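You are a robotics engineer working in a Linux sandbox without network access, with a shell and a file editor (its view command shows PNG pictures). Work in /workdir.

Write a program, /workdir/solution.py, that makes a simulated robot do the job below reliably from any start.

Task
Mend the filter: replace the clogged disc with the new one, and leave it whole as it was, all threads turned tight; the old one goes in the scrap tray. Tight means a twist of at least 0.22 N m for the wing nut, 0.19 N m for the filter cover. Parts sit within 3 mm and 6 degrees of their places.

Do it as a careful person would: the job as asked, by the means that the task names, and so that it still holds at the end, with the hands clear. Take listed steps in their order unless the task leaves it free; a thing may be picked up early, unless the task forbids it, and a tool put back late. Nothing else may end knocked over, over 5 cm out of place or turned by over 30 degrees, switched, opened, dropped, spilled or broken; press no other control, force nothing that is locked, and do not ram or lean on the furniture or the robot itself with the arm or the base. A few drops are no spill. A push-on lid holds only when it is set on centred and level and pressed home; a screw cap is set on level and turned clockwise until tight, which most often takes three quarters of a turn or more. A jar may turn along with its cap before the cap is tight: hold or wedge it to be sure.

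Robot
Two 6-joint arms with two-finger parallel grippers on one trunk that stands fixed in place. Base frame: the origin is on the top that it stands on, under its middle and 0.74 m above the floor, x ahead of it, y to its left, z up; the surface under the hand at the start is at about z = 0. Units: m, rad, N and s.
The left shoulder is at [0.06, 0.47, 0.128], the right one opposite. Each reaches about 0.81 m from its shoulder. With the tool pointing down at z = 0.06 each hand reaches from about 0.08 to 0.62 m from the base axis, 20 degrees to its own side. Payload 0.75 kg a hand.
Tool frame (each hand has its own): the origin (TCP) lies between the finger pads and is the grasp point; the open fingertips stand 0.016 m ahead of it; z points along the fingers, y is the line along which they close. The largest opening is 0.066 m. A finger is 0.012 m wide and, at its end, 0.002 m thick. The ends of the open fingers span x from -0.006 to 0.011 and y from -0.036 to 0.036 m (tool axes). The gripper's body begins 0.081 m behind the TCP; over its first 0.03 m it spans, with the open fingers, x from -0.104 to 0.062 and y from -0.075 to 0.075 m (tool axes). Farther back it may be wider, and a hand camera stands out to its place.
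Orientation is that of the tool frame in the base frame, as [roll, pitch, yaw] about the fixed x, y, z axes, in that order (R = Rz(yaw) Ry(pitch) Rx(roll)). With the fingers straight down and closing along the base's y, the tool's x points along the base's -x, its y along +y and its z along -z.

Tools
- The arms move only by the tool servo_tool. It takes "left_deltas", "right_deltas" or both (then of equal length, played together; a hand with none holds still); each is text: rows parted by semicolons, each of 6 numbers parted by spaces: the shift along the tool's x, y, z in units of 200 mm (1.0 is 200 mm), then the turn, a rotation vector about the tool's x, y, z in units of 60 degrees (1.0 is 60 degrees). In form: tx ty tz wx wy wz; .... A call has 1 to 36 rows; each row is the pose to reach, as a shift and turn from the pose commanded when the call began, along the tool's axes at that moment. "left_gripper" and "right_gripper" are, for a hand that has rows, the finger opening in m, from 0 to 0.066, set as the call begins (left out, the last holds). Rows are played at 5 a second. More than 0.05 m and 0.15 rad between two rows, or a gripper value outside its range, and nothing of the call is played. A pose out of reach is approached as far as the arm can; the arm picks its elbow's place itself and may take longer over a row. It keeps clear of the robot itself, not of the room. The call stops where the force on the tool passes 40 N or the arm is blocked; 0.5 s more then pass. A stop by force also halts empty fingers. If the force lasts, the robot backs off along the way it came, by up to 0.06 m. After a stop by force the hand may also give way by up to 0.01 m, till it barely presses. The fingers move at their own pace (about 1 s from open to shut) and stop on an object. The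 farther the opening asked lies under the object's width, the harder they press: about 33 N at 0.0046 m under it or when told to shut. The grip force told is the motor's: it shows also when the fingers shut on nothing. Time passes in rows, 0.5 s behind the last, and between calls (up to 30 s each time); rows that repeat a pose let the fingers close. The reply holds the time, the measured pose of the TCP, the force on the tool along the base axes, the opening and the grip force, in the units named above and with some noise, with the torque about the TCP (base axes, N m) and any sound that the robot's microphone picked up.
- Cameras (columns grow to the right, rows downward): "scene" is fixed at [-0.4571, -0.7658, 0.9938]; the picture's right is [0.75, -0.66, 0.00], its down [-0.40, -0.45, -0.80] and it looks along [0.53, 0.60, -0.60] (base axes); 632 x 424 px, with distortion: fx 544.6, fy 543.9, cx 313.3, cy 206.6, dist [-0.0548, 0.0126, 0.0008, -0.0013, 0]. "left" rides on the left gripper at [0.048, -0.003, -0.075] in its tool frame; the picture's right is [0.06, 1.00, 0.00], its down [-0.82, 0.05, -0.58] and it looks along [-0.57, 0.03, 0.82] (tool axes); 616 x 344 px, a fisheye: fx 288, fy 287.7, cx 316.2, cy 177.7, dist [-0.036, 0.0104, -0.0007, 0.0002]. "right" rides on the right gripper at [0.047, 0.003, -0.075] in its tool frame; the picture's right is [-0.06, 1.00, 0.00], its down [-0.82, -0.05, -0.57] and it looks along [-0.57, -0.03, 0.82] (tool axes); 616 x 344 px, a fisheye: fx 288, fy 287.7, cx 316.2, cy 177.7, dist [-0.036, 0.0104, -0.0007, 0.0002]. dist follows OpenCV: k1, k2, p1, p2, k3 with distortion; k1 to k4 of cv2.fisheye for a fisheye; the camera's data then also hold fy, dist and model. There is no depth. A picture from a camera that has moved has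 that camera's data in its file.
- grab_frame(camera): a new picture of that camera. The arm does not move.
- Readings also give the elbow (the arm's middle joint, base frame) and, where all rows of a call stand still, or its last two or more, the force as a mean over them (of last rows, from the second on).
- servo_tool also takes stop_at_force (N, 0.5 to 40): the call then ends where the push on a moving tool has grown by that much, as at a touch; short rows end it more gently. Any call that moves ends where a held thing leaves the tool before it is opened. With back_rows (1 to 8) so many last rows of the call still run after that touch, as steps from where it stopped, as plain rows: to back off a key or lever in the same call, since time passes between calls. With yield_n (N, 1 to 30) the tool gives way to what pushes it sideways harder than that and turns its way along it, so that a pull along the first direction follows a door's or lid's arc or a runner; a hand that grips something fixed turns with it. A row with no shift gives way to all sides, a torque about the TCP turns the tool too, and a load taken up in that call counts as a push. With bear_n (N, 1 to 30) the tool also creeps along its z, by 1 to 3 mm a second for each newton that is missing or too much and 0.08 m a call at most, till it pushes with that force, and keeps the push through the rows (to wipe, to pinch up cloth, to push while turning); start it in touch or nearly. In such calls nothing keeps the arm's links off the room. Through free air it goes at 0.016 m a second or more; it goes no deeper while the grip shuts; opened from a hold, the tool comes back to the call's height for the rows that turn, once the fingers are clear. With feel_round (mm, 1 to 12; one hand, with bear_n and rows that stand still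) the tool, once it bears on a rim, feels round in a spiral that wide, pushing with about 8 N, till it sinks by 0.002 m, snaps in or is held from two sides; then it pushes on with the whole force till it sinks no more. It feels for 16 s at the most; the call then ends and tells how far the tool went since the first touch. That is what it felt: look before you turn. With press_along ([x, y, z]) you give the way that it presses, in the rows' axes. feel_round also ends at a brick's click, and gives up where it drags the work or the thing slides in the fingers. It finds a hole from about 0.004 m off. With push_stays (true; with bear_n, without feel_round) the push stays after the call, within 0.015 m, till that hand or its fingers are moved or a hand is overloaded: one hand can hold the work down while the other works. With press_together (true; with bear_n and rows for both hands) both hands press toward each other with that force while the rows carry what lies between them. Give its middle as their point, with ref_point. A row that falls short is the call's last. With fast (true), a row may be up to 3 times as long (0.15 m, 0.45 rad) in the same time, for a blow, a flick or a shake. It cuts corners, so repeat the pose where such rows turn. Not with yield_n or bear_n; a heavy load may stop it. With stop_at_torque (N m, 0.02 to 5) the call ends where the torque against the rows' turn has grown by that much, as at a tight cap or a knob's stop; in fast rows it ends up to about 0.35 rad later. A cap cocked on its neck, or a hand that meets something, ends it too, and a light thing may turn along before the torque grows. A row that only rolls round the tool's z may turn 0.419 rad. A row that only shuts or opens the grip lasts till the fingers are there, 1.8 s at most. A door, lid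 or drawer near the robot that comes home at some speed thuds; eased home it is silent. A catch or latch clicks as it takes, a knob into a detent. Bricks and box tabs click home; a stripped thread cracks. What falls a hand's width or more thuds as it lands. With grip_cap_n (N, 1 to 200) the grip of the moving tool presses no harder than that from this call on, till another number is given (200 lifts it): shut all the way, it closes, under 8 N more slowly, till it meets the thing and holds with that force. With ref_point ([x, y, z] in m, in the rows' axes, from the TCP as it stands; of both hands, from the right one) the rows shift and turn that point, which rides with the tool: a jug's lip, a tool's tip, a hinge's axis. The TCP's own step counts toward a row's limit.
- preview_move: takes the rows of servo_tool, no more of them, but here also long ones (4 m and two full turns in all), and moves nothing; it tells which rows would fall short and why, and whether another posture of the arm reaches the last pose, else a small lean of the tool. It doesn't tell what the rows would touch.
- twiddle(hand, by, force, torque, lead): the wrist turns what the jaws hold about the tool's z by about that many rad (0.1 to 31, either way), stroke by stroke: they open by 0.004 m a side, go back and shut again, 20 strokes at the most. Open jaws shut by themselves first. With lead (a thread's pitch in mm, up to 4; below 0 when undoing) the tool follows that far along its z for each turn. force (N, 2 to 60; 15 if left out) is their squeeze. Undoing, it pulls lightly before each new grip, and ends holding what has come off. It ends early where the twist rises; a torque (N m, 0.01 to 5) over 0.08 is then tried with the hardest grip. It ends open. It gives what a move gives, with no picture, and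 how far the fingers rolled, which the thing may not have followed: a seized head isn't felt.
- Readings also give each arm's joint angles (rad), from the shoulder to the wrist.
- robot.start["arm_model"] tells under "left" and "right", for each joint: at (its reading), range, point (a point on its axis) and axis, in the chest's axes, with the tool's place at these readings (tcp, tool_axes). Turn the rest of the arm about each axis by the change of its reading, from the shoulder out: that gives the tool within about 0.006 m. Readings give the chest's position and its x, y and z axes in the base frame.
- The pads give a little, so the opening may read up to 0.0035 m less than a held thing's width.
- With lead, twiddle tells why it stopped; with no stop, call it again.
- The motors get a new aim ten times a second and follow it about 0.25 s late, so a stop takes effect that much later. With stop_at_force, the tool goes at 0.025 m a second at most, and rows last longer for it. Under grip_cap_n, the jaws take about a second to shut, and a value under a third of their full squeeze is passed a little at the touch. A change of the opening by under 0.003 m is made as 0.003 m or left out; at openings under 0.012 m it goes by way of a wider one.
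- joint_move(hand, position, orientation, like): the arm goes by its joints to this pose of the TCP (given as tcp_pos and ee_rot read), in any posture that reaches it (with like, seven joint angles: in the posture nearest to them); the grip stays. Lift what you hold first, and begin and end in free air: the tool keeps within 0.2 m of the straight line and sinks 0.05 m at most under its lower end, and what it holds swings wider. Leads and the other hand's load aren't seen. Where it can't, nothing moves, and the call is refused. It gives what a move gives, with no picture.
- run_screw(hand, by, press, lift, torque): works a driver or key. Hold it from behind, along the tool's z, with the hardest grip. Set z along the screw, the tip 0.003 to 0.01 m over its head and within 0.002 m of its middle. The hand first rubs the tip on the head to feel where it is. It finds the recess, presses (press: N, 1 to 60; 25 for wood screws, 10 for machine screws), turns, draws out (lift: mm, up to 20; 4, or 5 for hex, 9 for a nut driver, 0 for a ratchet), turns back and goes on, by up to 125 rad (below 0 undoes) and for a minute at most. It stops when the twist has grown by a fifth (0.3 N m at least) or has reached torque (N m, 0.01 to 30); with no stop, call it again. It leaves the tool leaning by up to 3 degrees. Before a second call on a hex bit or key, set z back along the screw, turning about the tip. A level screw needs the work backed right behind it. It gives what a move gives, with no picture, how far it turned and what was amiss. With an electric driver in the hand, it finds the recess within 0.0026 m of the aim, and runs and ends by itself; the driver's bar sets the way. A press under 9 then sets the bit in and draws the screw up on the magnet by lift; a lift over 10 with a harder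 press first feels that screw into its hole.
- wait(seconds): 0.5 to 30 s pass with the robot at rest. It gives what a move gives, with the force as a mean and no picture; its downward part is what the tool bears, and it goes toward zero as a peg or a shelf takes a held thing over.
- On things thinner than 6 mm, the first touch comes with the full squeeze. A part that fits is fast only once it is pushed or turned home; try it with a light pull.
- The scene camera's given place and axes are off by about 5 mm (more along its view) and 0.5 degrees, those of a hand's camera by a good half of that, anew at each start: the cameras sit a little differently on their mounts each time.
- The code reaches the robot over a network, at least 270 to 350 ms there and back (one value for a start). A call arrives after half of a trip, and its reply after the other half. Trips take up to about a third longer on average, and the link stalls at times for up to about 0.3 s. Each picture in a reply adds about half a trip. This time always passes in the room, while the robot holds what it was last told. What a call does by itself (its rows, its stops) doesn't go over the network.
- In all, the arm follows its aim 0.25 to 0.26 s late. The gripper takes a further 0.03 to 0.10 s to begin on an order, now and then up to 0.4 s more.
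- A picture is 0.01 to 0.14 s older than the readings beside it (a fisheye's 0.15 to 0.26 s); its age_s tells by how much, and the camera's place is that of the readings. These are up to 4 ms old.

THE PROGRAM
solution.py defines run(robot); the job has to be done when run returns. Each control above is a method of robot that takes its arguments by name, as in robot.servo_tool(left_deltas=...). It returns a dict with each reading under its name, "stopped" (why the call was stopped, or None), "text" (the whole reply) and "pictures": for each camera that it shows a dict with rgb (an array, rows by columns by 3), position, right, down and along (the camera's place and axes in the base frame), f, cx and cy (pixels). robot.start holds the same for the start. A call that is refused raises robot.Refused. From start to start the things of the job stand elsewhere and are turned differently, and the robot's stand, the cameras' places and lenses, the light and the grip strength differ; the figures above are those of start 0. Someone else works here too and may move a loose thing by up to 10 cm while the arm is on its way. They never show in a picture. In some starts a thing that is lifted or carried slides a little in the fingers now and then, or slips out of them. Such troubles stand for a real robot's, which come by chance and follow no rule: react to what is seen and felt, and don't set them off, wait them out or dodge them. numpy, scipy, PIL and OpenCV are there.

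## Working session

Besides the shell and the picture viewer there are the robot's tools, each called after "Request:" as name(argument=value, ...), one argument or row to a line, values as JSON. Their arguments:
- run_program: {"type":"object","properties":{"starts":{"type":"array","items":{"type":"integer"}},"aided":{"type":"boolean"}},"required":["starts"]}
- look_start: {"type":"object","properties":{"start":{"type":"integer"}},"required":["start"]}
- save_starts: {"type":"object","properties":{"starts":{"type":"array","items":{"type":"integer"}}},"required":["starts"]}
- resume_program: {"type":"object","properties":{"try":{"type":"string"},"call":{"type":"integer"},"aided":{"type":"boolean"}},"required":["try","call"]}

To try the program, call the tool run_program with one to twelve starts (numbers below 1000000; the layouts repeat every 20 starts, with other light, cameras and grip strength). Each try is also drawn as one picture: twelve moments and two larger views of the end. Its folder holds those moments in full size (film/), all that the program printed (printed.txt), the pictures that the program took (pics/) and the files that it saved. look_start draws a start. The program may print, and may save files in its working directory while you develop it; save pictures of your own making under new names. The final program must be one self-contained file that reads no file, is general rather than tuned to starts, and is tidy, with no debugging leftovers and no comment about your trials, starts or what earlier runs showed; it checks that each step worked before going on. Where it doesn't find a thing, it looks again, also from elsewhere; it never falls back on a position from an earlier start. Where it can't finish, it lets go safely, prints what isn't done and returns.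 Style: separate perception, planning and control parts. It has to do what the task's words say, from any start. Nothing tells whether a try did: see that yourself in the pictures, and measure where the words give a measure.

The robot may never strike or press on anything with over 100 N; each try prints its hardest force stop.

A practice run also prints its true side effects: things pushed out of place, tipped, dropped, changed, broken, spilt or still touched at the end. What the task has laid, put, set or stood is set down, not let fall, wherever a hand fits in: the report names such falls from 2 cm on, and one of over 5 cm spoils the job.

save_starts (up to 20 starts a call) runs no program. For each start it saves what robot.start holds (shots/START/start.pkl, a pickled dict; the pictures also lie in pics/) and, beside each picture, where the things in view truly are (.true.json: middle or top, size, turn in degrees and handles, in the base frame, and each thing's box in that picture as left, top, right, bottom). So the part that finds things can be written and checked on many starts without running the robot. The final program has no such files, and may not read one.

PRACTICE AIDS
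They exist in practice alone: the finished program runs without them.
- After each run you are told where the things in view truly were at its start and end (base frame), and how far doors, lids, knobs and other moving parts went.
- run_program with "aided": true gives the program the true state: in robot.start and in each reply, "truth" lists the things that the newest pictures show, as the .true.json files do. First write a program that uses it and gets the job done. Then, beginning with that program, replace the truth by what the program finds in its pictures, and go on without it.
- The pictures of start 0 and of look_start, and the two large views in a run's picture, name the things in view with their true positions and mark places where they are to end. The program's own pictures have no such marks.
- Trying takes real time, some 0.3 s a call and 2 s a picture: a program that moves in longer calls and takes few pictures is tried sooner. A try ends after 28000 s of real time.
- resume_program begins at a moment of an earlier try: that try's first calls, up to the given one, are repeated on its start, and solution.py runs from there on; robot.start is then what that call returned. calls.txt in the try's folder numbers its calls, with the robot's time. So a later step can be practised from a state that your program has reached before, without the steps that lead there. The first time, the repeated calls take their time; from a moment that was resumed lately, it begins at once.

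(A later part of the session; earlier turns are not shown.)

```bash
    yaws = np.radians(range(0, 180, 30)) if part.winged else [0]
    fits = [Fit(views, part.shape, part.colour, upright(guess[:3, 3], yaw_of(guess) + yaw), freedom,
                reach=reach, screen=spindle_above(part, guess)) for yaw in yaws for reach in (0.004, 0.008)]
    best = max(fits, key=lambda fit: fit.quality)
    note('fit', part.name, guess[:3, 3] * 1000, (best.pose[:3, 3] - guess[:3, 3]) * 1000, round(np.degrees(yaw_of(best.pose))), round(best.quality, 2))  #DEV
    record('fit', part, views, guess, best)  #DEV
    return best


def fit_held(view, part, grasp):
    """The pose of a held part in the tool's frame, or None."""
    freedom, shape = [0.003, 0.0005, 0.003, 0.005, 0.08, 0.02], WHOLE_COVER if part.shape is COVER else part.shape
    fits = [Fit([view], shape, part.colour, view.tool @ grasp, freedom, view.tool[:3, :3], reach) for reach in (0.003, 0.006, 0.011)]
    best = max(fits, key=lambda fit: round(fit.quality / 0.04))
    found = np.linalg.inv(view.tool) @ best.pose
    note('held', part.name, pose_gap(found, grasp) * [1000, 1000, 1000, 57.3, 57.3, 57.3], [round(f.quality, 2) for f in fits])  #DEV
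    record('held', part, [view], view.tool @ grasp, best)  #DEV
    return found if best.quality > 0.6 else None


def colour_patches(views, part):
    """The places at which something of the part's colour and size stands on the bench, the likeliest first."""
    size = 0.006 if part.winged else 0.02

    def outline(x, y):
        return np.hypot(x, y) < size, np.abs(np.hypot(x, y) - part.shape.radius - 0.01) < 0.004

    top = TopView(views, part.shape.height - 0.004 - 0.014 * (part.shape is COVER), part.colour, "wood")
    score = top.match(part.colour, "wood", outline, 0.05)[0]
    return [top.grid[cell][:2] for cell in top.peaks(score, 0.15, 0.02)]


def colour_share(view, points, name):
    """How much the points that are in view look like a colour, or None if few of them are in view."""
    pixels = view.project(points)
    seen = view.sees(pixels)
    return float(getattr(view.colours(pixels), name)[seen].mean()) if seen.mean() > 0.15 else None


def top_colour(view, top):
    """The colour of the disc whose upper face has its middle at `top`."""
    face = np.vstack([circle(radius, 36) for radius in (0.013, 0.016, 0.019)]) + top
    shares = {name: colour_share(view, face, name) or 0 for name in ("yellow", "blue")}
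    note('top', shares)  #DEV
    best = max(shares, key=shares.get)
    return best if shares[best] > 0.35 else "dull"


def over_tray(view, xy):
    """Whether the tray's floor shows all round a place."""
    floor = np.vstack([circle(radius) for radius in (0.03, 0.035, 0.04)]) + at(xy, TRAY_FLOOR)
    wood = colour_share(view, floor, "wood")
    note('over tray', wood)  #DEV
    return wood is not None and wood < 0.12


''')

sub('p5_plan.py',('''        top = TopView(views, 0.0)
        bare = ~ndimage.binary_opening(top.share("bench") < 0.35''','''        top = TopView(views, 0.0, "wood")
        bare = ~ndimage.binary_opening(top.share["wood"] < 0.35'''),
('''        cell = np.round((np.asarray(xy) - [BENCH_X[0], BENCH_Y[0]]) / TopView.STEP).astype(int)
        return self.free[tuple(cell)]
''','''        return self.free[tuple(((np.asarray(xy) - [BENCH_X[0], BENCH_Y[0]]) / TopView.STEP).astype(int))]

    def floor_at(self, xy):
        """The height of what a thing at this place would stand on."""
        for place, size, level in ((self.filter, BOARD_SIZE, BOARD_TOP), (self.tray, TRAY_SIZE, TRAY_FLOOR)):
            if Block(place, 1, size=size).distance(at(xy, 0)) <= 0:
                return level
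        return 0.0
'''),
('''        return blocks + [Block(part.pose, part.foot[2] + part.shape.height, part.shape.radius + 0.001)
                         for part in self.parts if part is not but and part.pose is not None]
''','''        for part in self.parts:
            if part is not but and part.pose is not None:
                place = self.filter if self.on_filter(part) else part.pose
                blocks.append(Block(place, part.foot[2] + part.shape.height, part.shape.radius + 0.001))
        return blocks + self.shunned
'''),("        self.parts = []\n","        self.parts, self.shunned = [], []\n"),
('''def route(arm''','''def lookouts(arm, spot):
    """Poses from which the hand's camera has a good view of a place, each from another side."""
    for turn in (-1.2, 0.0, 1.2):
        for tilt in (0.0, 0.2, 0.4, 0.6):
            axes = arm.pose_at(spot, tilt, turn)[:3, :3]
            sight = axes @ [-0.3, 0, 0.95]
            camera = spot + sight * (0.34 - spot[2]) / sight[2]
            T = pose(at(camera - axes @ CAMERA_SEAT, 0.27), axes)
            if T[0, 3] > 0.06 and arm.reach(T) is not None:
                yield T
                break


def route(arm'''))
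sub('p0_head.py',("FINGERTIPS = ","CAMERA_SEAT = np.array([0.048, 0.0, -0.075])\nFINGERTIPS = "),("BOARD_TOP = 0.012","BOARD_TOP = 0.01"))
sub('p6_arm.py',('''    def move(self, target, step=0.025, **options):
        path = self.line(self.joints, target, step)
''','''    def move(self, *targets, step=0.025, **options):
        path = []
        for target in targets:
            path += self.line(path[-1] if path else self.joints, target, step)
'''),
('''    def spin(self, roll, rise=0.0, turn=0.135, **options):
        """Turns the last joint to the given reading while the tool rises by so much."""
        start = self.joints
        end = np.r_[self.solve(raised(self.tool, rise))[:5], roll]
        count = int(np.ceil(abs(roll - start[5]) / turn)) + 1
''','''    def spin(self, roll, turn=0.38, **options):
        """Turns the last joint alone to the given reading, by `turn` in each row."""
        start = self.joints
        end = np.r_[start[:5], roll]
        count = int(abs(roll - start[5]) / turn) + 1
'''))
E
cat > p7_hand.py <<'E'
# ----------------------------------------------------------------------------
# Control: handling the parts
# ----------------------------------------------------------------------------

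class Hand:
    """What one arm does with the parts."""

    NUDGES = [radius * heading(angle) for radius in (0.002, 0.004) for angle in np.radians([0, 180, 90, 270, 45, 225, 135, 315])]

    def __init__(self, arm, scene):
        self.arm, self.scene = arm, scene
        self.side = np.sign(arm.kinematics.shoulder[1])
        self.part = self.grasp = self.tilt = None

    # -- moving about

    def check(self, reply, expected=None):
        """Notices a part that has left the fingers, and a move that was cut short."""
        stop = reply["stopped"]
        if self.part and stop:
            self.arm.link.call("wait", seconds=1.0)
        if self.part and self.arm.width < self.part.width - 0.006:
            part, foot, self.part = self.part, self.held_foot(), None
            part.pose = upright(at(foot, 0))
            raise Trouble(f"the {part.name} slipped out of the fingers")
        if stop and not (expected and expected in stop):
            raise Trouble(f"a move {stop}")
        return bool(stop)

    def travel(self, target):
        if not self.arm.anchored:
            self.arm.anchor()
        outline = hand_outline(self.arm.width)
        if self.part:
            body = cylinder(self.part.shape.radius, 0, self.part.shape.height)[::6]
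            outline = np.vstack([outline, transform(self.grasp, body)])
        self.check(self.arm.drive(route(self.arm, self.scene, target, outline, but=self.part)))

    def move(self, *targets, **options):
        self.check(self.arm.move(*targets, **options))

    def rest(self):
        target = self.arm.pose_at([0.22, 0.33 * self.side, 0.30])
        if np.abs(pose_gap(target, self.arm.tool)).max() > 0.03:
            self.travel(target)

    def draw_back(self):
        """Opens the fingers and takes them up from whatever they are near."""
        self.release()
        for rise in (HOVER, 0.02, 0.01):
            if self.arm.reach(raised(self.arm.tool, rise)) is not None:
                return self.move(raised(self.arm.tool, rise))

    def look_around(self, spot):
        views = []
        for target in lookouts(self.arm, spot):
            self.travel(target)
            views.append(self.arm.look())
        return views

    # -- taking

    def hover(self, part, tilt, turn):
        """A picture of a part from just above its grasp."""
        self.travel(raised(grasp_pose(self.arm, part, part.foot, tilt, turn), HOVER))
        return self.arm.look()

    def confirm(self, part, view, slack=0.0005):
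        """Makes sure that a picture shows the part where it is thought to be, and notes its exact place."""
        fit = fit_level([view], part, part.pose, slack)
        shift = np.linalg.norm(fit.pose[:2, 3] - part.foot[:2])
        if fit.quality < 0.7 or (self.scene.on_filter(part) and shift > 0.005):
            raise Trouble(f"the {part.name} is not where it should be")
        part.pose = upright(at(fit.pose[:3, 3], part.foot[2]), yaw_of(fit.pose))

    def sight(self, part, tilt, turn):
        self.confirm(part, self.hover(part, tilt, turn))

    def seize(self, part, tilt, turn):
        """Brings the open fingers round a part, and shuts them."""
        target = grasp_pose(self.arm, part, part.foot, tilt, turn)
        gap = pose_gap(target, self.arm.tool)
        if gap[2] < -0.025:
            self.move(raised(target, 0.022), target, step=0.012, learn=False)
        elif np.abs(gap).max() > 0.02 or np.abs(gap[:3]).max() > 0.0015:
            self.move(target, step=0.012, learn=False)
        if self.arm.tool[2, 3] > target[2, 3] + 0.006:
            raise Trouble(f"the fingers met something beside the {part.name}")
        self.arm.settle(target, 0.0009)
        grasp = np.linalg.inv(self.arm.tool) @ part.pose
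        self.arm.grip(0.0)
        note('seized', part.name, self.arm.width, pose_gap(self.arm.tool, target) * [1000, 1000, 1000, 57.3, 57.3, 57.3])  #DEV
        if abs(self.arm.width - part.width) > 0.003:
            raise Trouble(f"the fingers did not shut on the {part.name}")
        grasp[1, 3] -= transform(grasp, [0, 0, part.hold])[1]
        self.part, self.grasp, self.tilt = part, grasp, tilt

    def release(self, opening=OPEN):
        self.part = None
        self.arm.grip(opening)

    def lift(self):
        """Lifts the held part clear of the bench or of the spindle."""
        foot = self.held_foot()
        over_filter = np.linalg.norm(foot[:2] - self.scene.axis) < 0.02
        clear = SPINDLE_TOP + 0.012 if over_filter else 0.03
        if clear > foot[2]:
            self.move(raised(self.arm.tool, clear - foot[2]), step=0.015)

    def take(self, part, tilt, turn):
        self.sight(part, tilt, turn)
        self.seize(part, tilt, wing_turn(self.arm, part, turn - np.pi / 2) if part.winged else turn)
        part.done = False
        self.lift()

    # -- putting

    def held_foot(self):
        return (self.arm.tool @ self.grasp)[:3, 3]

    def pose_for(self, foot, turn):
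        """The tool's pose at which the held part stands level at `foot`."""
        axes = self.arm.pose_at(foot, self.tilt, turn)[:3, :3]
        up = axes @ self.grasp[:3, 2]
        axes = rotation(np.cross(up, [0, 0, 1]) / np.sinc(np.arccos(min(up[2], 1)) / np.pi)) @ axes
        return pose(foot - axes @ self.grasp[:3, 3], axes)

    def measure(self):
        """Looks at how the part lies in the fingers; returns the picture, or None if that did not show it."""
        view = self.arm.look()
        self.check({"stopped": None})
        found = fit_held(view, self.part, self.grasp)
        if found is None:
            return None
        self.grasp = found
        return view

    def lower(self, foot, turn):
        """Lowers the held part toward a place; tells whether it got there."""
        self.move(self.pose_for(foot, turn), step=0.01, learn=False)
        note('lower', foot * 1000, (self.held_foot() - foot) * 1000)  #DEV
        return self.held_foot()[2] < foot[2] + 0.005

    def leave(self, foot):
        """Lets go of the part, draws back, and sees that it stands at `foot`."""
        part = self.part
        part.pose = upright(foot, yaw_of(self.arm.tool @ self.grasp))
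        self.draw_back()
        view = self.arm.look()
        self.confirm(part, view)
        return view

    def present(self, foot, turn):
        """Holds the part just above a place, and looks at it."""
        self.travel(self.pose_for(foot + [0, 0, 0.03], turn))
        return self.measure()

    def set_down(self, foot, turn):
        if not self.lower(foot - [0, 0, 0.0015], turn) and self.held_foot()[2] > foot[2] + 0.008:
            self.scene.shunned.append(Block(upright(foot), 0.02, 0.02))
            raise Trouble(f"the {self.part.name} met something on its way down")
        return self.leave(foot)

    def park(self):
        """Sets the held part down on a free place of the bench."""
        foot = parking_place(self.arm, self.scene, self.part, self.tilt)
        turn = best_turn(self.arm, self.scene, self.part, foot, self.tilt)[1]
        self.present(foot, turn)
        self.set_down(foot, turn)

    def slip_on(self, axis, bottom, turn):
        """Lowers the held part over the spindle till its foot is at `bottom`; where it catches, it is tried a little aside."""
        self.travel(self.pose_for(at(axis, SPINDLE_TOP + 0.014), turn))
        if self.measure() is None:
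            raise Trouble(f"the {self.part.name} has shifted in the fingers")
        above = self.pose_for(at(axis, SPINDLE_TOP + 0.006), turn)
        self.move(above)
        self.arm.settle(above)
        if self.part.shape is COVER:  #DEV
            fit_held(self.arm.look(), self.part, self.grasp)  #DEV
        drop = SPINDLE_TOP - bottom + 0.0015
        levels = SPINDLE_TOP - np.linspace(0, drop, int(drop / 0.017) + 2)[1:]
        middle, nudges = axis, list(self.NUDGES)
        for level in levels:
            while not self.lower(at(middle, level), turn):
                if not nudges:
                    raise Trouble(f"the {self.part.name} does not go over the spindle")
                clear, before, middle = self.held_foot()[2] + 0.004, middle, axis + nudges.pop(0)
                self.move(*(self.pose_for(at(xy, clear), turn) for xy in (before, middle)), learn=False)
                self.arm.settle(self.pose_for(at(middle, clear), turn), tries=2)

    # -- threads

    def roll_for(self, part, turn):
        return self.arm.kinematics.roll_for(self.arm.solve_upright(part.foot), turn)

    def wind_to(self, part, turn):
        """Rolls the open hand about the axis of a threaded part."""
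        self.check(self.arm.spin(self.arm.reach(grasp_pose(self.arm, part, part.foot, 0, turn))[5]))

    def stroke(self, turn, pace, **options):
        """Turns the held part along its thread; tells whether the twist ended the stroke."""
        part, before = self.part, self.arm.joints[5]
        reply = self.arm.spin(self.arm.reach(grasp_pose(self.arm, part, part.foot, 0, turn))[5], pace, learn=False, **options)
        self.follow(before)
        note('stroke', round(np.degrees(self.arm.joints[5] - before)), part.foot * 1000, self.arm.twist, self.arm.width)  #DEV
        return self.check(reply, expected="torque")

    def follow(self, roll):
        """Notes how far the held part has gone along its thread since the wrist stood at `roll`."""
        turned = self.side * (self.arm.joints[5] - roll)
        self.part.pose = self.part.pose @ upright([0, 0, self.part.thread.pitch * turned / (2 * np.pi)], turned)
        self.part.pose[2, 3] = np.clip(self.part.foot[2], self.part.seat - 0.001, self.part.seat + self.part.thread.length)

    def comes_free(self):
        """Tries the held part with a light pull."""
        aim, before = self.arm.aim, self.arm.tool
        self.move(raised(before, 0.009), learn=False)
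        free = self.arm.tool[2, 3] > before[2, 3] + 0.0055
        note('pull', (self.arm.tool[2, 3] - before[2, 3]) * 1000)  #DEV
        self.check(self.arm.play([aim]))
        return free

    def unscrew(self, part):
        """Turns a part till it is off its thread; ends holding it."""
        thread, part.done = part.thread, False
        for count in range(thread.strokes):
            start = wing_turn(self.arm, part, -2.9) if part.winged else -thread.swing
            self.wind_to(part, start)
            self.seize(part, 0, start)
            self.stroke(thread.swing, 0.38 if count else 0.14)
            if part.foot[2] > part.seat + 0.88 * thread.length and self.comes_free():
                return
            self.release(part.width + 0.018)
        raise Trouble(f"the {part.name} does not come off")

    def screw(self, part):
        """Turns a part that sits on its thread till it is tight; ends with the fingers open."""
        thread = part.thread
        for count in range(thread.strokes):
            if self.part is None:
                start = wing_turn(self.arm, part, 2.9 - np.pi) if part.winged else thread.swing
                self.wind_to(part, start)
                self.seize(part, 0, start)
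            far = part.foot[2] - thread.pitch * thread.swing / np.pi > part.seat + 0.0015
            stiff = self.stroke(-thread.swing, 0.3 if far and count else 0.1, stop_at_torque=0.15 if far else 0.1)
            tight = (stiff or self.arm.twist > 0.2) and self.tighten()
            self.release(part.width + 0.018)
            if tight:
                return
        raise Trouble(f"the {part.name} does not get tight")

    def tighten(self):
        """Turns on in small steps; tells whether the twist got well past what makes the thread tight."""
        wanted, before, tight = 1.5 * self.part.thread.tight + WRIST_FRICTION, self.arm.joints[5], False
        for _ in range(30):
            aim = self.arm.aim - [0, 0, 0, 0, 0, self.side * (0.03 if abs(self.arm.twist) > 0.7 * wanted else 0.06)]
            if tight or abs(aim[5]) > 2.95:
                break
            self.check(self.arm.play([aim] * 3))
            tight = self.arm.twist > wanted
            note('tighten', self.arm.twist, round(np.degrees(self.arm.joints[5] - before), 1))  #DEV
        self.follow(before)
        self.check(self.arm.play([np.r_[self.arm.aim[:5], self.arm.joints[5]]]))
        return tight


E
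python - <<'E'
s=open('p7_hand.py').read()
a=s.index('    def roll_for'); b=s.index('    def wind_to')
open('p7_hand.py','w').write(s[:a]+s[b:])
s=open('p2z_things.py').read()
s=s.replace("pitch, length, tight, swing\n\n","pitch, length, tight, swing\n        self.strokes = int(1.5 * length / pitch * np.pi / swing) + 3\n\n")
s=s.replace("width=0.046,","width=0.0443,").replace("width=0.037,","width=0.0373,")
open('p2z_things.py','w').write(s)
E
cat > p8_job.py <<'E'
# ----------------------------------------------------------------------------
# The job
# ----------------------------------------------------------------------------

class Job:
    """Takes the filter apart, swaps the disc and builds the filter up again."""

    TRIES = 6
    SURVEY = [(0.22, 0.33, 0.30, 0, 0, -50), (0.20, 0.22, 0.30, 0, 0, 0), (0.22, 0.13, 0.29, 0, 0, 70),
              (0.22, 0.13, 0.29, 0, 0, 150), (0.20, 0.20, 0.30, 20, 90, 90), (0.22, 0.02, 0.30, 22, 0, 0),
              (0.22, 0.13, 0.29, 0, 0, -70), (0.22, 0.13, 0.29, 0, 0, -150), (0.22, 0.03, 0.30, 22, 0, -165),
              (0.20, 0.20, 0.30, 20, -90, -165), (0.20, 0.30, 0.30, 0, 0, -100)]

    def __init__(self, robot):
        link = Link(robot)
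        self.scene = Scene()
        self.left, self.right = self.hands = [Hand(Arm(link, name), self.scene) for name in ("left", "right")]
        self.cover, self.nut, self.ring, self.new = new_cover(), new_nut(), new_ring(), new_disc("red", 0)
        self.discs, self.axes = [], {}

    def use(self, hand):
        """Sends the other arm to its rest."""
        for other in self.hands:
            if other is not hand:
                other.rest()
        return hand

    # -- looking

    def survey(self):
        views = []
        for hand in self.hands:
            self.use(hand).rest()
            for x, y, z, *angles in self.SURVEY:
                tilt, turn, roll = np.radians(angles)
                hand.travel(hand.arm.pose_at([x, y * hand.side, z], tilt, turn * hand.side, roll * hand.side))
                views.append(hand.arm.look())
        return views

    def get_bearings(self):
        """Calibrates both arms and maps the bench."""
        scene, errors = self.scene, {hand.arm.hand: hand.arm.errors for hand in self.hands}
        views = self.survey()
        calibrate(errors, views, None, (25,))
        miss = calibrate(errors, views, Block(find_filter(views), 1, size=BOARD_SIZE), (8, 3))
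        note('calibrated', miss, *[np.degrees(e.joints) for e in errors.values()])  #DEV
        keep_views('survey', views)  #DEV
        if miss is None or miss > 0.0015:
            raise Trouble("the pictures of the bench do not agree")
        scene.filter, scene.tray = find_filter(views), find_tray(views)
        if scene.tray is None:
            raise Trouble("the scrap tray is not to be seen")
        scene.map_bench(views)
        for part in (self.cover, self.nut, self.ring):
            part.pose, part.done = raised(scene.filter, part.seat), True
        scene.parts = [self.cover, self.nut, self.ring, self.new]
        self.new.pose = search(views, scene, self.new)
        if self.new.pose is None:
            raise Trouble("the new disc is not to be seen")

    def outlooks(self, spot):
        """Sets of pictures in which to look for a thing: first from close by, then of the whole bench."""
        for hand in sorted(self.hands, key=lambda hand: -hand.side * spot[1]):
            if len(list(lookouts(hand.arm, spot))) > 1 and not any(other.part for other in self.hands if other is not hand):
                yield self.use(hand).look_around(spot)
        if not any(hand.part for hand in self.hands):
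            yield self.survey()

    def find(self, part):
        for views in self.outlooks(part.foot.copy()):
            keep_views('search', views)  #DEV
            found = search(views, self.scene, part)
            if found is not None:
                part.pose = found
                return
        raise Trouble(f"the {part.name} is not to be seen")

    def find_tray(self):
        for views in self.outlooks(self.scene.tray[:3, 3]):
            found = find_tray(views)
            if found is not None:
                self.scene.tray = found
                return
        raise Trouble("the scrap tray is not to be seen")

    # -- taking apart

    def take_off_cover(self, cover):
        if not self.scene.on_filter(cover):
            return
        hand, tilt = self.use(self.left), cover.tilts[0]
        hand.sight(cover, tilt, 0)
        hand.move(grasp_pose(hand.arm, cover, cover.foot + [0, 0, 0.003], 0, 0))
        hand.unscrew(cover)
        hand.release()
        cover.pose[2, 3] = cover.seat + cover.thread.length
        hand.wind_to(cover, 0)
        hand.move(raised(grasp_pose(hand.arm, cover, cover.foot, tilt, 0), HOVER))
        hand.take(cover, tilt, 0)
        hand.park()

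    def take_off_nut(self, nut):
        if not self.scene.on_filter(nut):
            return
        hand = self.use(self.left)
        hand.sight(nut, 0, np.pi / 2)
        self.axes.setdefault(hand, nut.foot[:2].copy())
        hand.move(grasp_pose(hand.arm, nut, nut.foot + [0, 0, 0.002], 0, np.pi / 2), step=0.012)
        hand.unscrew(nut)
        hand.lift()
        hand.park()

    def take_off(self, part):
        if self.scene.on_filter(part):
            self.use(self.left).take(part, part.tilts[0], 0)
            self.left.park()

    def identify(self, layer):
        """Adds the disc that now lies on top of the stack to the known parts."""
        hand, disc = self.use(self.left), new_disc("dull", layer)
        disc.pose = place = upright(at(self.axes[hand], disc.seat))
        view = hand.hover(disc, disc.tilts[0], 0)
        disc = new_disc(top_colour(view, disc.foot + [0, 0, DISC.height]), layer)
        disc.pose, disc.done = place, disc.colour != "dull"
        hand.confirm(disc, view)
        self.discs.append(disc)
        self.scene.parts.append(disc)

    def scrap(self, disc):
        hand, tilt, first, second = plan_carry(self.hands, self.scene, disc, at(self.scene.tray[:3, 3], TRAY_FLOOR))
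        self.use(hand).sight(disc, tilt, first)
        if self.scene.on_filter(disc):
            self.axes.setdefault(hand, disc.foot[:2].copy())
        hand.seize(disc, tilt, first)
        hand.lift()
        for _ in range(3):
            foot = at(self.scene.tray[:3, 3], TRAY_FLOOR)
            second = best_turn(hand.arm, self.scene, disc, foot, tilt)[1]
            if second is None:
                break
            if over_tray(hand.present(foot, second) or hand.arm.look(), foot):
                disc.done = over_tray(hand.set_down(foot, second), disc.foot)
                break
            self.find_tray()
        if not disc.done:
            raise Trouble("the clogged disc did not get into the tray")

    # -- putting together

    def put_on(self, part):
        if self.scene.on_filter(part) and abs(part.foot[2] - part.seat) < 0.002:
            self.use(self.left).sight(part, part.tilts[0], 0)
        else:
            hand, tilt, first, second = plan_carry(self.hands, self.scene, part, at(self.scene.axis, part.seat))
            self.use(hand).take(part, tilt, first)
            axis = self.axes.get(hand, self.scene.axis)
            hand.slip_on(axis, part.seat, second)
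            hand.leave(at(axis, part.seat))
        part.done = True

    def put_on_nut(self, nut):
        hand = self.use(self.left)
        axis, start = self.axes[hand], nut.seat + nut.thread.length
        if self.scene.on_filter(nut):
            hand.sight(nut, 0, np.pi / 2)
            hand.move(grasp_pose(hand.arm, nut, nut.foot + [0, 0, 0.002], 0, np.pi / 2), step=0.012)
        else:
            hand.take(nut, 0, wing_turn(hand.arm, nut, -np.pi / 2))
            hand.slip_on(axis, start, np.pi / 2)
            nut.pose = upright(at(axis, start), yaw_of(hand.arm.tool @ hand.grasp))
        hand.screw(nut)
        hand.draw_back()
        self.check_seat(hand, nut)

    def put_on_cover(self, cover):
        hand, tilt = self.use(self.left), cover.tilts[0]
        axis, start = self.axes[hand], cover.seat + cover.thread.length
        if self.scene.on_filter(cover):
            hand.sight(cover, tilt, 0)
        else:
            hand.take(cover, tilt, best_turn(hand.arm, self.scene, cover, cover.foot, tilt)[1])
            hand.slip_on(axis, start, 0)
            hand.leave(at(axis, start))
        hand.move(grasp_pose(hand.arm, cover, cover.foot + [0, 0, 0.003], 0, 0))
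        hand.screw(cover)
        hand.wind_to(cover, 0)
        hand.move(raised(grasp_pose(hand.arm, cover, cover.foot, tilt, 0), HOVER))
        self.check_seat(hand, cover)

    def check_seat(self, hand, part):
        """Makes sure that a tight part has gone all the way down its thread."""
        if part.foot[2] > part.seat + 0.003:
            raise Trouble(f"the {part.name} got tight too soon")
        part.pose[2, 3] = part.seat
        hand.confirm(part, hand.arm.look())
        part.done = True

    # -- the order of things

    def empty_hands(self):
        for hand in self.hands:
            if hand.part and hand.part.thread and hand.threading:
                hand.draw_back()
            elif hand.part:
                hand.lift()
                hand.park()
            elif hand.arm.width < OPEN - 0.003 or hand.arm.tool[2, 3] < 0.22:
                hand.draw_back()

    def do(self, step, *arguments):
        """Carries out a step. After a trouble the hands are emptied, the part is looked for, and the step is tried again."""
        checkpoint(self, step.__name__, arguments)  #DEV
        for count in range(self.TRIES):
            try:
                if count:
                    self.empty_hands()
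                    if arguments and isinstance(arguments[0], Part):
                        self.find(arguments[0])
                return step(*arguments)
            except Trouble as trouble:
                note('TROUBLE', trouble)  #DEV
                print(f"Trouble: {trouble}.")
        raise Trouble("too many troubles in one step")

    def mend(self):
        self.do(self.get_bearings)
        self.do(self.take_off_cover, self.cover)
        self.do(self.take_off_nut, self.nut)
        self.do(self.take_off, self.ring)
        for layer in reversed(range(LAYERS)):
            self.do(self.identify, layer)
            if self.discs[-1].colour == "dull":
                break
            self.do(self.take_off, self.discs[-1])
        else:
            raise Trouble("none of the discs looks clogged")
        *sound, clogged = self.discs
        self.do(self.scrap, clogged)
        self.new.seat = clogged.seat
        for part in [self.new, *sound[::-1], self.ring]:
            self.do(self.put_on, part)
        self.do(self.put_on_nut, self.nut)
        self.do(self.put_on_cover, self.cover)

    def withdraw(self):
        """Sets down whatever is still held, and takes both hands away."""
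        self.empty_hands()
        self.use(None)

    def undone(self):
        left = [f"the {part.name} is not in its place" for part in self.scene.parts or [self.new] if not part.done]
        return left + ["the clogged disc is still in the filter"] * all(disc.colour != "dull" for disc in self.discs)


def run(robot):
    robot = recorded(robot)  #DEV
    job = Job(robot)
    for stage in (job.mend, lambda: job.do(job.withdraw)):
        try:
            stage()
        except Trouble as trouble:
            print(f"Stopped: {trouble}.")
    print("Not done: " + "; ".join(job.undone()) + "." if job.undone() else "The filter is mended.")
E
python - <<'E'
def sub(f,*pairs):
    s=open(f).read()
    for a,b in pairs:
        assert a in s,(f,a)
        s=s.replace(a,b)
    open(f,'w').write(s)
sub('p5_plan.py',('''def parking_place(''','''def plan_carry(hands, scene, part, foot):
    """The hand, its tilt and its two turns for carrying a part to a place."""
    options = []
    for order, hand in enumerate(hands):
        for tilt in part.tilts:
            (there, first), (back, second) = (best_turn(hand.arm, scene, part, place, tilt) for place in (part.foot, foot))
            options.append((there + back + 0.5 * tilt + 0.3 * order, hand, tilt, first, second))
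    cost, *plan = min(options, key=lambda option: option[0])
    note('plan', part.name, round(cost, 2), plan[0].arm.hand, np.degrees(plan[1:]) if np.isfinite(cost) else '')  #DEV
    if not np.isfinite(cost):
        raise Trouble(f"the {part.name} is out of reach")
    return plan


def parking_place('''))
s=open('p4_scene.py').read()
s=s.replace('''def colour_share(''','''def search(views, scene, part):
    """Where a part stands, on the filter or elsewhere, or None."""
    fits = []
    if part is not scene.parts[-1] or part.pose is not None:
        for rise in (0, part.thread.length) if part.thread else (0,):
            fits.append(fit_level(views, part, raised(scene.filter, part.seat + rise), 0.003))
        fits = [fit for fit in fits if np.linalg.norm(fit.pose[:2, 3] - scene.axis) < 0.005]
    others = [other.foot[:2] for other in scene.parts if other is not part and other.pose is not None]
    places = [xy for xy in colour_patches(views, part) if all(np.linalg.norm(xy - other) > 0.02 for other in others)]
    fits += [fit_level(views, part, upright(at(xy, scene.floor_at(xy)))) for xy in places[:5]]
    best = max(fits, key=lambda fit: fit.quality, default=None)
    return best.pose if best and best.quality > 0.7 else None


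def colour_share(''')
s=s.replace("    if part is not scene.parts[-1] or part.pose is not None:\n","    if part.pose is not None:\n")
open('p4_scene.py','w').write(s)
sub('p0_head.py',("import note, record, recorded, save_records","import note, record, recorded, keep_views, checkpoint"),('''

class Lost(Trouble):
    """A part is not where it should be."""

    def __init__(self, part):
        super().__init__(f"the {part.name} is not where it should be")
        self.part = part
''',''))
sub('p7_hand.py',("        self.part = self.grasp = self.tilt = None\n","        self.part = self.grasp = self.tilt = None\n        self.threading = False\n"),
("        self.part = None\n        self.arm.grip(opening)","        self.part, self.threading = None, False\n        self.arm.grip(opening)"),
("        part, before = self.part, self.arm.joints[5]\n        reply = self.arm.spin","        part, before, self.threading = self.part, self.arm.joints[5], True\n        reply = self.arm.spin"),
("        self.check(self.arm.play([aim]))\n        return free","        self.check(self.arm.play([aim]))\n        self.threading = not free\n        return free"))
sub('p8_job.py',("if hand.part and hand.part.thread and hand.threading:\n                hand.draw_back()\n            elif hand.part:","if hand.part and not hand.threading:"))
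E
cat > ../exp/devtools.py <<'E'
import pickle,builtins,os,time,io,resource
import numpy as np
np.set_printoptions(precision=1,suppress=True,linewidth=200)
ACTIVE=os.path.basename(os.path.dirname(os.getcwd()))=='runs'
_F=None; N=[0]; LAST={}; T0=time.time()
def note(*a):
    global _F
    if ACTIVE:
        if _F is None: _F=open('trace.txt','w')
        builtins.print(*a,file=_F,flush=True)
    elif os.environ.get('NOTE'): builtins.print(*a)
def _keep(v): return {k:x for k,x in v.__dict__.items() if k not in('tints','clear')}
def _append(f,x):
    with open(f,'ab') as o: pickle.dump(x,o)
def keep_views(tag,views):
    if ACTIVE: _append('views.pkl',dict(tag=tag,views=[_keep(v) for v in views],call=N[0],truth=LAST.get('truth')))
def record(kind,part,views,guess,fit):
    if not ACTIVE: return
    if len(views)==1: _append('fits.pkl',dict(kind=kind,name=part.name,colour=part.colour,views=[_keep(v) for v in views],guess=guess.copy(),pose=fit.pose.copy(),quality=fit.quality,call=N[0],truth=LAST.get('truth')))
    ts=[t for t in LAST.get('truth') or [] if t['name']==part.name.replace('new ','') and 'centre' in t]
    if ts:
        c=fit.pose[:3,3]+fit.pose[:3,2]*part.shape.height/2; t=min(ts,key=lambda t:np.linalg.norm(c-t['centre']))
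        note('      truth',t['name'],np.array(t['centre'])*1000,'yaw',t['yaw'],'tilt',t['tilt'],'fit-truth',(c-t['centre'])*1000)
class _P(pickle.Pickler):
    def persistent_id(s,o):
        if type(o).__name__=='Link': return 'link'
        if isinstance(o,type) and o.__module__ in('<run_path>','sol'): return o.__name__
        if type(o).__name__=='Shape':
            for k,v in LAST['globals'].items():
                if v is o: return k
def checkpoint(job,name,arguments):
    note('STEP',name,*[getattr(a,'name',a) for a in arguments],'call',N[0],'real',round(time.time()-T0),'MB',resource.getrusage(resource.RUSAGE_SELF).ru_maxrss//1024)
    if not ACTIVE: return
    LAST['globals']=type(job).mend.__globals__
    os.makedirs('state',exist_ok=True)
    with open(f'state/{N[0]}.pkl','wb') as o: _P(o).dump((job,name,arguments))
def restore(path,g,link=None):
    class U(pickle.Unpickler):
        def persistent_load(s,k): return link if k=='link' else g[k]
    return U(open(path,'rb')).load()
class recorded:
    def __init__(s,robot): s.r=robot; s.start=robot.start; s.Refused=robot.Refused
    def __getattr__(s,name):
        def f(**kw):
            r=getattr(s.r,name)(**kw); N[0]+=1
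            h=kw.get('hand') or kw.get('camera') or ('left' if 'left_deltas' in kw else 'right' if 'right_deltas' in kw else None)
            if 'truth' in r: LAST['truth']=r['truth']
            if name not in('wait','grab_frame') and h:
                extra=[l[:170] for l in r['text'].split('\n') if not l.startswith(('left_','right_','chest','t:')) and 'joints allow' not in l]
                opts={k:v for k,v in kw.items() if not k.endswith('deltas') and k not in('hand','position','like','orientation')}
                note(f"  #{N[0]} {name[:5]} {h[0]} n={kw.get(h+'_deltas','').count(';')+1} {opts or ''} t={r['t']} p={np.array(r[h+'_tcp_pos'])*1000} F={r[h+'_ft_force']} Mz={r[h+'_moment'][2]} w={r[h+'_grip_width']} q6={r[h+'_joint angles'][6]}",*extra)
            elif name=='grab_frame': note(f'  #{N[0]} pic {h}')
            return r
        return f
E
./build.sh; cd ../exp; python - <<'E'
s=open('off.py').read()
a=s.index('def fits(run)'); b=s.index('def part_of')
s=s[:a]+'''def stream(f):
    with open(f,'rb') as i:
        while True:
            try: x=pickle.load(i)
            except EOFError: return
            yield from (x if isinstance(x,list) else [x])
def fits(run,file='fits'):
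    for f in sorted(glob.glob(f'/workdir/runs/{run}/{file}.pkl')):
        for r in stream(f):
            vs=[]
            for d in r['views']:
                v=View.__new__(View); v.__dict__.update(d); vs.append(v)
            r['views']=vs; r['run']=f.split('/')[-2]; yield r
'''+s[b:]
open('off.py','w').write(s)
E
cat > t.py <<'E'
from off import *
import os,resource; os.environ['NOTE']='1'
for s in (4,13,8):
    V,E,T=survey_views(f'013_start{s}'); st=pickle.load(open(f'/workdir/shots/{s}/start.pkl','rb'))
    job=Job(type('R',(),{'start':st})); job.survey=lambda:V
    t=time.time(); job.get_bearings(); print(time.time()-t,resource.getrusage(resource.RUSAGE_SELF).ru_maxrss//1024,T['disc']['centre'])
    cal=pickle.load(open(f'/workdir/tmp/cal{s}.pkl','rb')); print([np.degrees(cal[h][:6]) for h in cal])
    print([len(list(lookouts(h.arm,np.array(p)))) for h in job.hands for p in ([.29,0,.1],[.1,0,0],[.05,.2,0],[.38,.3,0],[.3,-.27,0])])
    del V,job
E
python t.py
```

```text
filter 0.31777528 0.932712215320911 [137.68  51.56  50.2 ]
calibrated 0.0004782149114547998 [-0.07  0.48 -0.51 -1.41  2.39 -2.3 ] [-0.04  0.02 -0.1   1.53 -0.63 -4.18]
filter 0.31711572 0.9336099585062241 [137.78  51.32  50.15]
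tray 0.99882805 [array([ 211., -219.,   20.])]
leaflet (array([ 0.28, -0.05], dtype=float32), array([0.37, 0.35], dtype=float32)) -13.015643
fit new disc [229. -67.   0.] [ 0.4 -0.6 -0.1] 0 0.92
25.863244771957397 279 [0.23, -0.07, 0.007]
[array([-0.07,  0.48, -0.51, -1.41,  2.39, -2.3 ]), array([-0.04,  0.03, -0.11,  1.53, -0.63, -4.18])]
[3, 2, 1, 3, 1, 3, 2, 0, 1, 3]
filter 0.5436764 0.952994204764971 [238.85  47.39  50.53]
calibrated 0.0004209069849764315 [-0.01 -0.21  0.19  2.05 -1.26 -5.32] [-0.78 -0.11  0.19  0.62  1.77  0.55]
filter 0.54595447 0.9536381197681906 [238.59  47.37  50.47]
tray 0.98726845 [array([ 305., -225.,   20.])]
leaflet (array([ 0.39, -0.25], dtype=float32), array([0.47, 0.16], dtype=float32)) -10.823012
fit new disc [  95. -189.    0.] [-0.21 -1.58  0.23] 0 0.92
31.920143127441406 287 [0.098, -0.19, 0.007]
[array([-0.01, -0.22,  0.2 ,  2.05, -1.27, -5.32]), array([-0.78, -0.11,  0.18,  0.62,  1.77,  0.55])]
[3, 2, 1, 3, 1, 3, 2, 0, 1, 3]
filter 0.42977506 0.8428680396643783 [198.4    1.35  49.03]
calibrated 0.0005561169670419418 [ 0.92  0.35 -0.19 -3.63 -1.82 -4.26] [-0.02 -0.   -0.11  0.82 -2.77  0.69]
filter 0.4307984 0.9276466108149276 [198.28   1.63  50.07]
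tray 0.9921382 [array([ 271., -271.,   20.])]
leaflet (array([ 0.3 , -0.09], dtype=float32), array([0.4 , 0.31], dtype=float32)) -13.240522
fit new disc [ 139. -247.    0.] [ 0.04 -1.31  0.4 ] 0 0.94
27.392404556274414 287 [0.13, -0.249, 0.007]
[array([ 0.92,  0.35, -0.21, -3.63, -1.81, -4.26]), array([-0.02, -0.  , -0.1 ,  0.82, -2.78,  0.69])]
[3, 2, 1, 3, 1, 3, 2, 0, 1, 3]
```

```bash
cd /workdir/src; wc -l *; cat build.sh; cat p0_head.py p1_geometry.py p1z_colours.py
```

```text
    3 build.sh
   24 p0_head.py
  194 p1_geometry.py
   63 p1z_colours.py
  184 p2_calibration.py
   80 p2z_things.py
  147 p3_shapes.py
  134 p4_scene.py
  187 p5_plan.py
  231 p6_arm.py
  266 p7_hand.py
  261 p8_job.py
 1774 total
#!/bin/bash
cd /workdir/src && cat p[0-9]*.py > /workdir/exp/sol.py
if [ "$1" = dev ]; then cp /workdir/exp/sol.py /workdir/solution.py; fi
from functools import cached_property

import cv2
import numpy as np
from scipy import ndimage, spatial
from scipy.spatial.transform import Rotation
import sys; sys.path.insert(0, '/workdir/exp'); from devtools import note, record, recorded, keep_views, checkpoint  #DEV

BENCH_X, BENCH_Y = (-0.10, 0.60), (-0.55, 0.60)
BOARD_TOP = 0.01
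OPEN, PAD_DEPTH, HOVER = 0.066, 0.0115, 0.04
TURNS = np.radians([0, 25, -25, 50, -50, 75, -75, 100, -100])
WRIST_FRICTION = 0.08
WOOD_TINT = np.log([1.31, 1.40])
CAMERA_SEAT = np.array([0.048, 0.0, -0.075])
FINGERTIPS = np.array([[0.0086, -0.0328, 0.016], [0.0086, 0.0336, 0.016]])
FINGER_SHADOW = np.array([[0.0095, -0.0005, 0.017], [-0.005, -0.0005, 0.017], [0.0095, 0.003, 0.017], [0.018, 0.024, -0.03],
                          [0.024, 0.075, -0.05], [0.0, 0.09, -0.07], [-0.025, 0.001, -0.08]])


class Trouble(Exception):
    """A step that did not work out."""


# ----------------------------------------------------------------------------
# Geometry: poses, arm kinematics, cameras
# ----------------------------------------------------------------------------

def rotation(vector):
    return cv2.Rodrigues(np.asarray(vector, float))[0]


def rotation_vector(matrix):
    return Rotation.from_matrix(matrix).as_rotvec()


def pose(position, axes):
    T = np.eye(4)
    T[:3, :3], T[:3, 3] = axes, position
    return T


def pose_gap(target, now):
    """Shift and turn (base axes) that lead from one pose to another."""
    return np.r_[target[:3, 3] - now[:3, 3], rotation_vector(target[:3, :3] @ now[:3, :3].T)]


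def transform(T, points):
    return np.asarray(points, float) @ T[:3, :3].T + T[:3, 3]


def at(xy, z):
    return np.array([xy[0], xy[1], z], float)


def heading(angle):
    return np.array([np.cos(angle), np.sin(angle)])


def wrap(angle, period=2 * np.pi):
    return (angle + period / 2) % period - period / 2


def circle(radius, count=72):
    a = np.linspace(0, 2 * np.pi, count, endpoint=False)
    return radius * np.stack([np.cos(a), np.sin(a), 0 * a], -1)


def cylinder(radius, low, high):
    return np.vstack([circle(radius) + [0, 0, low], circle(radius) + [0, 0, high]])


def box(length, width, low, high):
    return np.array([[x * length / 2, y * width / 2, z] for x in (-1, 1) for y in (-1, 1) for z in (low, high)])


def upright(position, yaw=0.0):
    return pose(position, rotation([0, 0, yaw]))


def raised(T, rise):
    return pose(T[:3, 3] + [0, 0, rise], T[:3, :3])


def yaw_of(T):
    return np.arctan2(T[1, 0], T[0, 0])


def lean_of(T):
    return np.arccos(np.clip(T[2, 2], -1, 1))


class Kinematics:
    """The six moving joints of one arm."""

    JOINTS = [0, 1, 3, 4, 5, 6]
    SPARE = np.array([0.1, 0.1, 0.1, 0.1, 0.03, 0.08])

    def __init__(self, model, chest):
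        self.rest = np.array(model["at"])[self.JOINTS]
        self.limits = np.array(model["range"])[self.JOINTS]
        self.points = transform(chest, np.array(model["point"])[self.JOINTS])
        axes = np.array(model["axis"])[self.JOINTS] @ chest[:3, :3].T
        self.axes = axes / np.linalg.norm(axes, axis=1, keepdims=True)
        tool_axes = Rotation.from_matrix(np.array(model["tool_axes"]).T).as_matrix()
        self.tool = chest @ pose(model["tcp"], tool_axes)
        self.shoulder = self.points[1]

    def chain(self, q):
        """Tool pose, and a point and the direction of every joint axis."""
        T, points, axes = np.eye(4), [], []
        for point, axis, turn in zip(self.points, self.axes, q - self.rest):
            points.append(T[:3, :3] @ point + T[:3, 3])
            axes.append(T[:3, :3] @ axis)
            R = rotation(axis * turn)
            T = T @ pose(point - R @ point, R)
        return T @ self.tool, np.array(points), np.array(axes)

    def forward(self, q):
        return self.chain(q)[0]

    def jacobian(self, q, point=None):
        T, points, axes = self.chain(q)
        point = T[:3, 3] if point is None else point
        return T, np.vstack([np.cross(axes, point - points).T, axes.T])

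    def inverse(self, target, seed):
        q = np.array(seed, float)
        for _ in range(60):
            T, J = self.jacobian(q)
            gap = pose_gap(target, T)
            if np.abs(gap).max() < 1e-5:
                return q
            step = np.linalg.solve(J.T @ J + 1e-6 * np.eye(6), J.T @ gap)
            q += step * min(1.0, 0.3 / np.abs(step).max())
        return None

    def bearing(self, point):
        return np.arctan2(*(np.asarray(point)[:2] - self.shoulder[:2])[::-1])

    def reach(self, target):
        """Joint angles for a pose, with the elbow up and every joint well within its range, or None."""
        q = self.rest.copy()
        q[0] += wrap(self.bearing(target[:3, 3]) - self.bearing(self.tool[:3, 3])) * self.axes[0][2]
        across = self.forward(q)[:3, :3].T @ target[:3, 0]
        q[5] += np.arctan2(across[1], across[0]) * (self.axes[5] @ self.tool[:3, 2])
        q = self.inverse(target, q)
        if q is None:
            return None
        q[5] = wrap(q[5])
        return q if np.all((q > self.limits[:, 0] + self.SPARE) & (q < self.limits[:, 1] - self.SPARE)) else None


class View:
    """One picture with its lens and the pose of its camera."""

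    def __init__(self, picture):
        self.rgb = picture["rgb"]
        axes = np.array([picture["right"], picture["down"], picture["along"]]).T
        self.read_pose = pose(picture["position"], Rotation.from_matrix(axes).as_matrix())
        self.pose = self.read_pose
        self.focal = np.array([picture["f"], picture.get("fy", picture["f"])])
        self.centre = np.array([picture["cx"], picture["cy"]])
        self.dist = np.array(picture.get("dist", np.zeros(5)), float)
        self.fisheye = picture.get("model") == "fisheye"

    @property
    def position(self):
        return self.pose[:3, 3]

    @cached_property
    def tints(self):
        return tints_of(self.rgb)

    def colours(self, pixels):
        return Colours(self.sample(self.tints, pixels))

    def sees(self, pixels):
        return self.sample(self.clear, pixels) > 250

    @cached_property
    def clear(self):
        """The pixels of a hand camera that show the room rather than the fingers or the lens's rim."""
        mask = np.zeros(self.rgb.shape[:2], np.uint8)
        cv2.circle(mask, tuple(np.round(self.centre).astype(int)), int(1.03 * self.focal[0]), 255, -1)
        for side in (-1, 1):
            outline = self.project(transform(self.tool, (FINGER_SHADOW + [0, self.width / 2, 0]) * [1, side, 1]))
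            cv2.fillConvexPoly(mask, cv2.convexHull(np.round(outline).astype(np.int32)), 0)
        mask[[0, 1, -2, -1]] = 0
        return mask

    def pixels(self, local):
        """Pixels of points given in the camera's own axes."""
        k = self.dist
        if self.fisheye:
            r = np.hypot(local[..., 0], local[..., 1]) + 1e-12
            t = np.arctan2(r, local[..., 2])
            t2 = t * t
            flat = local[..., :2] * (t * (1 + t2 * (k[0] + t2 * (k[1] + t2 * (k[2] + t2 * k[3])))) / r)[..., None]
        else:
            depth = np.maximum(local[..., 2], 1e-3)
            a, b = np.clip(local[..., 0] / depth, -1.5, 1.5), np.clip(local[..., 1] / depth, -1.5, 1.5)
            r2 = a * a + b * b
            gain = 1 + r2 * (k[0] + r2 * (k[1] + r2 * k[4]))
            flat = np.stack([a * gain + 2 * k[2] * a * b + k[3] * (r2 + 2 * a * a),
                             b * gain + k[2] * (r2 + 2 * b * b) + 2 * k[3] * a * b], -1)
        return flat * self.focal + self.centre

    def project(self, points):
        return self.pixels((np.asarray(points, float) - self.position) @ self.pose[:3, :3])

    @staticmethod
    def sample(image, pixels):
        grid = np.asarray(pixels, np.float32)
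        values = cv2.remap(image, grid.reshape(-1, grid.shape[-2], 2), None, cv2.INTER_LINEAR)
        return values.reshape(grid.shape[:-1] + image.shape[2:])


# ----------------------------------------------------------------------------
# Perception: colours
# ----------------------------------------------------------------------------

def ramp(value, low, high):
    return np.clip((value - low) / (high - low), 0, 1)


def tints_of(rgb):
    """Warmth, goldenness and lightness of every pixel, judged against the wood of the bench."""
    r, g, b = np.moveaxis(np.log(cv2.GaussianBlur(rgb.astype(np.float32), (0, 0), 0.7) + 4), -1, 0)
    tints = np.dstack([r - g, g - b, g])
    wood = (r - g > 0.13) & (r - g < 0.55) & (g - b > 0.12) & (g - b < 0.65) & (r > np.log(70))
    seen = np.median(tints[wood], axis=0) if wood.mean() > 0.03 else np.r_[WOOD_TINT, np.log(140)]
    return tints - np.r_[0.7 * (seen[:2] - WOOD_TINT), seen[2]].astype(np.float32)


class Colours:
    """How much some tints look like each of the colours that matter, from 0 to 1."""

    def __init__(self, tints):
        self.warm, self.gold, self.light = np.moveaxis(tints, -1, 0)

    @property
    def tones(self):
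        """Three channels in which steps of equal size are about equally easy to see."""
        weight = ramp(self.light, -2.5, -1.0)
        return np.stack([self.light, 2.5 * weight * (self.warm + self.gold), 1.5 * weight * (self.warm - self.gold)], -1)

    @property
    def wood(self):
        return ((self.warm + self.gold > 0.33) & (self.warm > 0.11) & (self.warm - self.gold < 0.3)
                & (self.gold < 0.8) & (self.light > -1.2)).astype(np.float32)

    @property
    def red(self):
        return ramp(self.warm - self.gold, 0.15, 0.6)

    @property
    def yellow(self):
        return ramp(self.gold - self.warm, 0.35, 0.75)

    @property
    def blue(self):
        return ramp(-self.warm - self.gold, 0.3, 0.9)

    @property
    def plain(self):
        return ramp(self.warm + self.gold, 0.5, 0.2) * (1 - self.blue)

    @property
    def pale(self):
        return self.plain * ramp(self.light, -1.2, -0.7)

    @property
    def dark(self):
        return np.maximum(self.plain * ramp(self.light, 0.1, -0.3), ramp(self.light, -0.9, -1.4))

    @property
    def dull(self):
        return ramp(self.light, 0.1, -0.4) * (1 - np.maximum(self.yellow, self.blue)) * (1 - self.red)
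```

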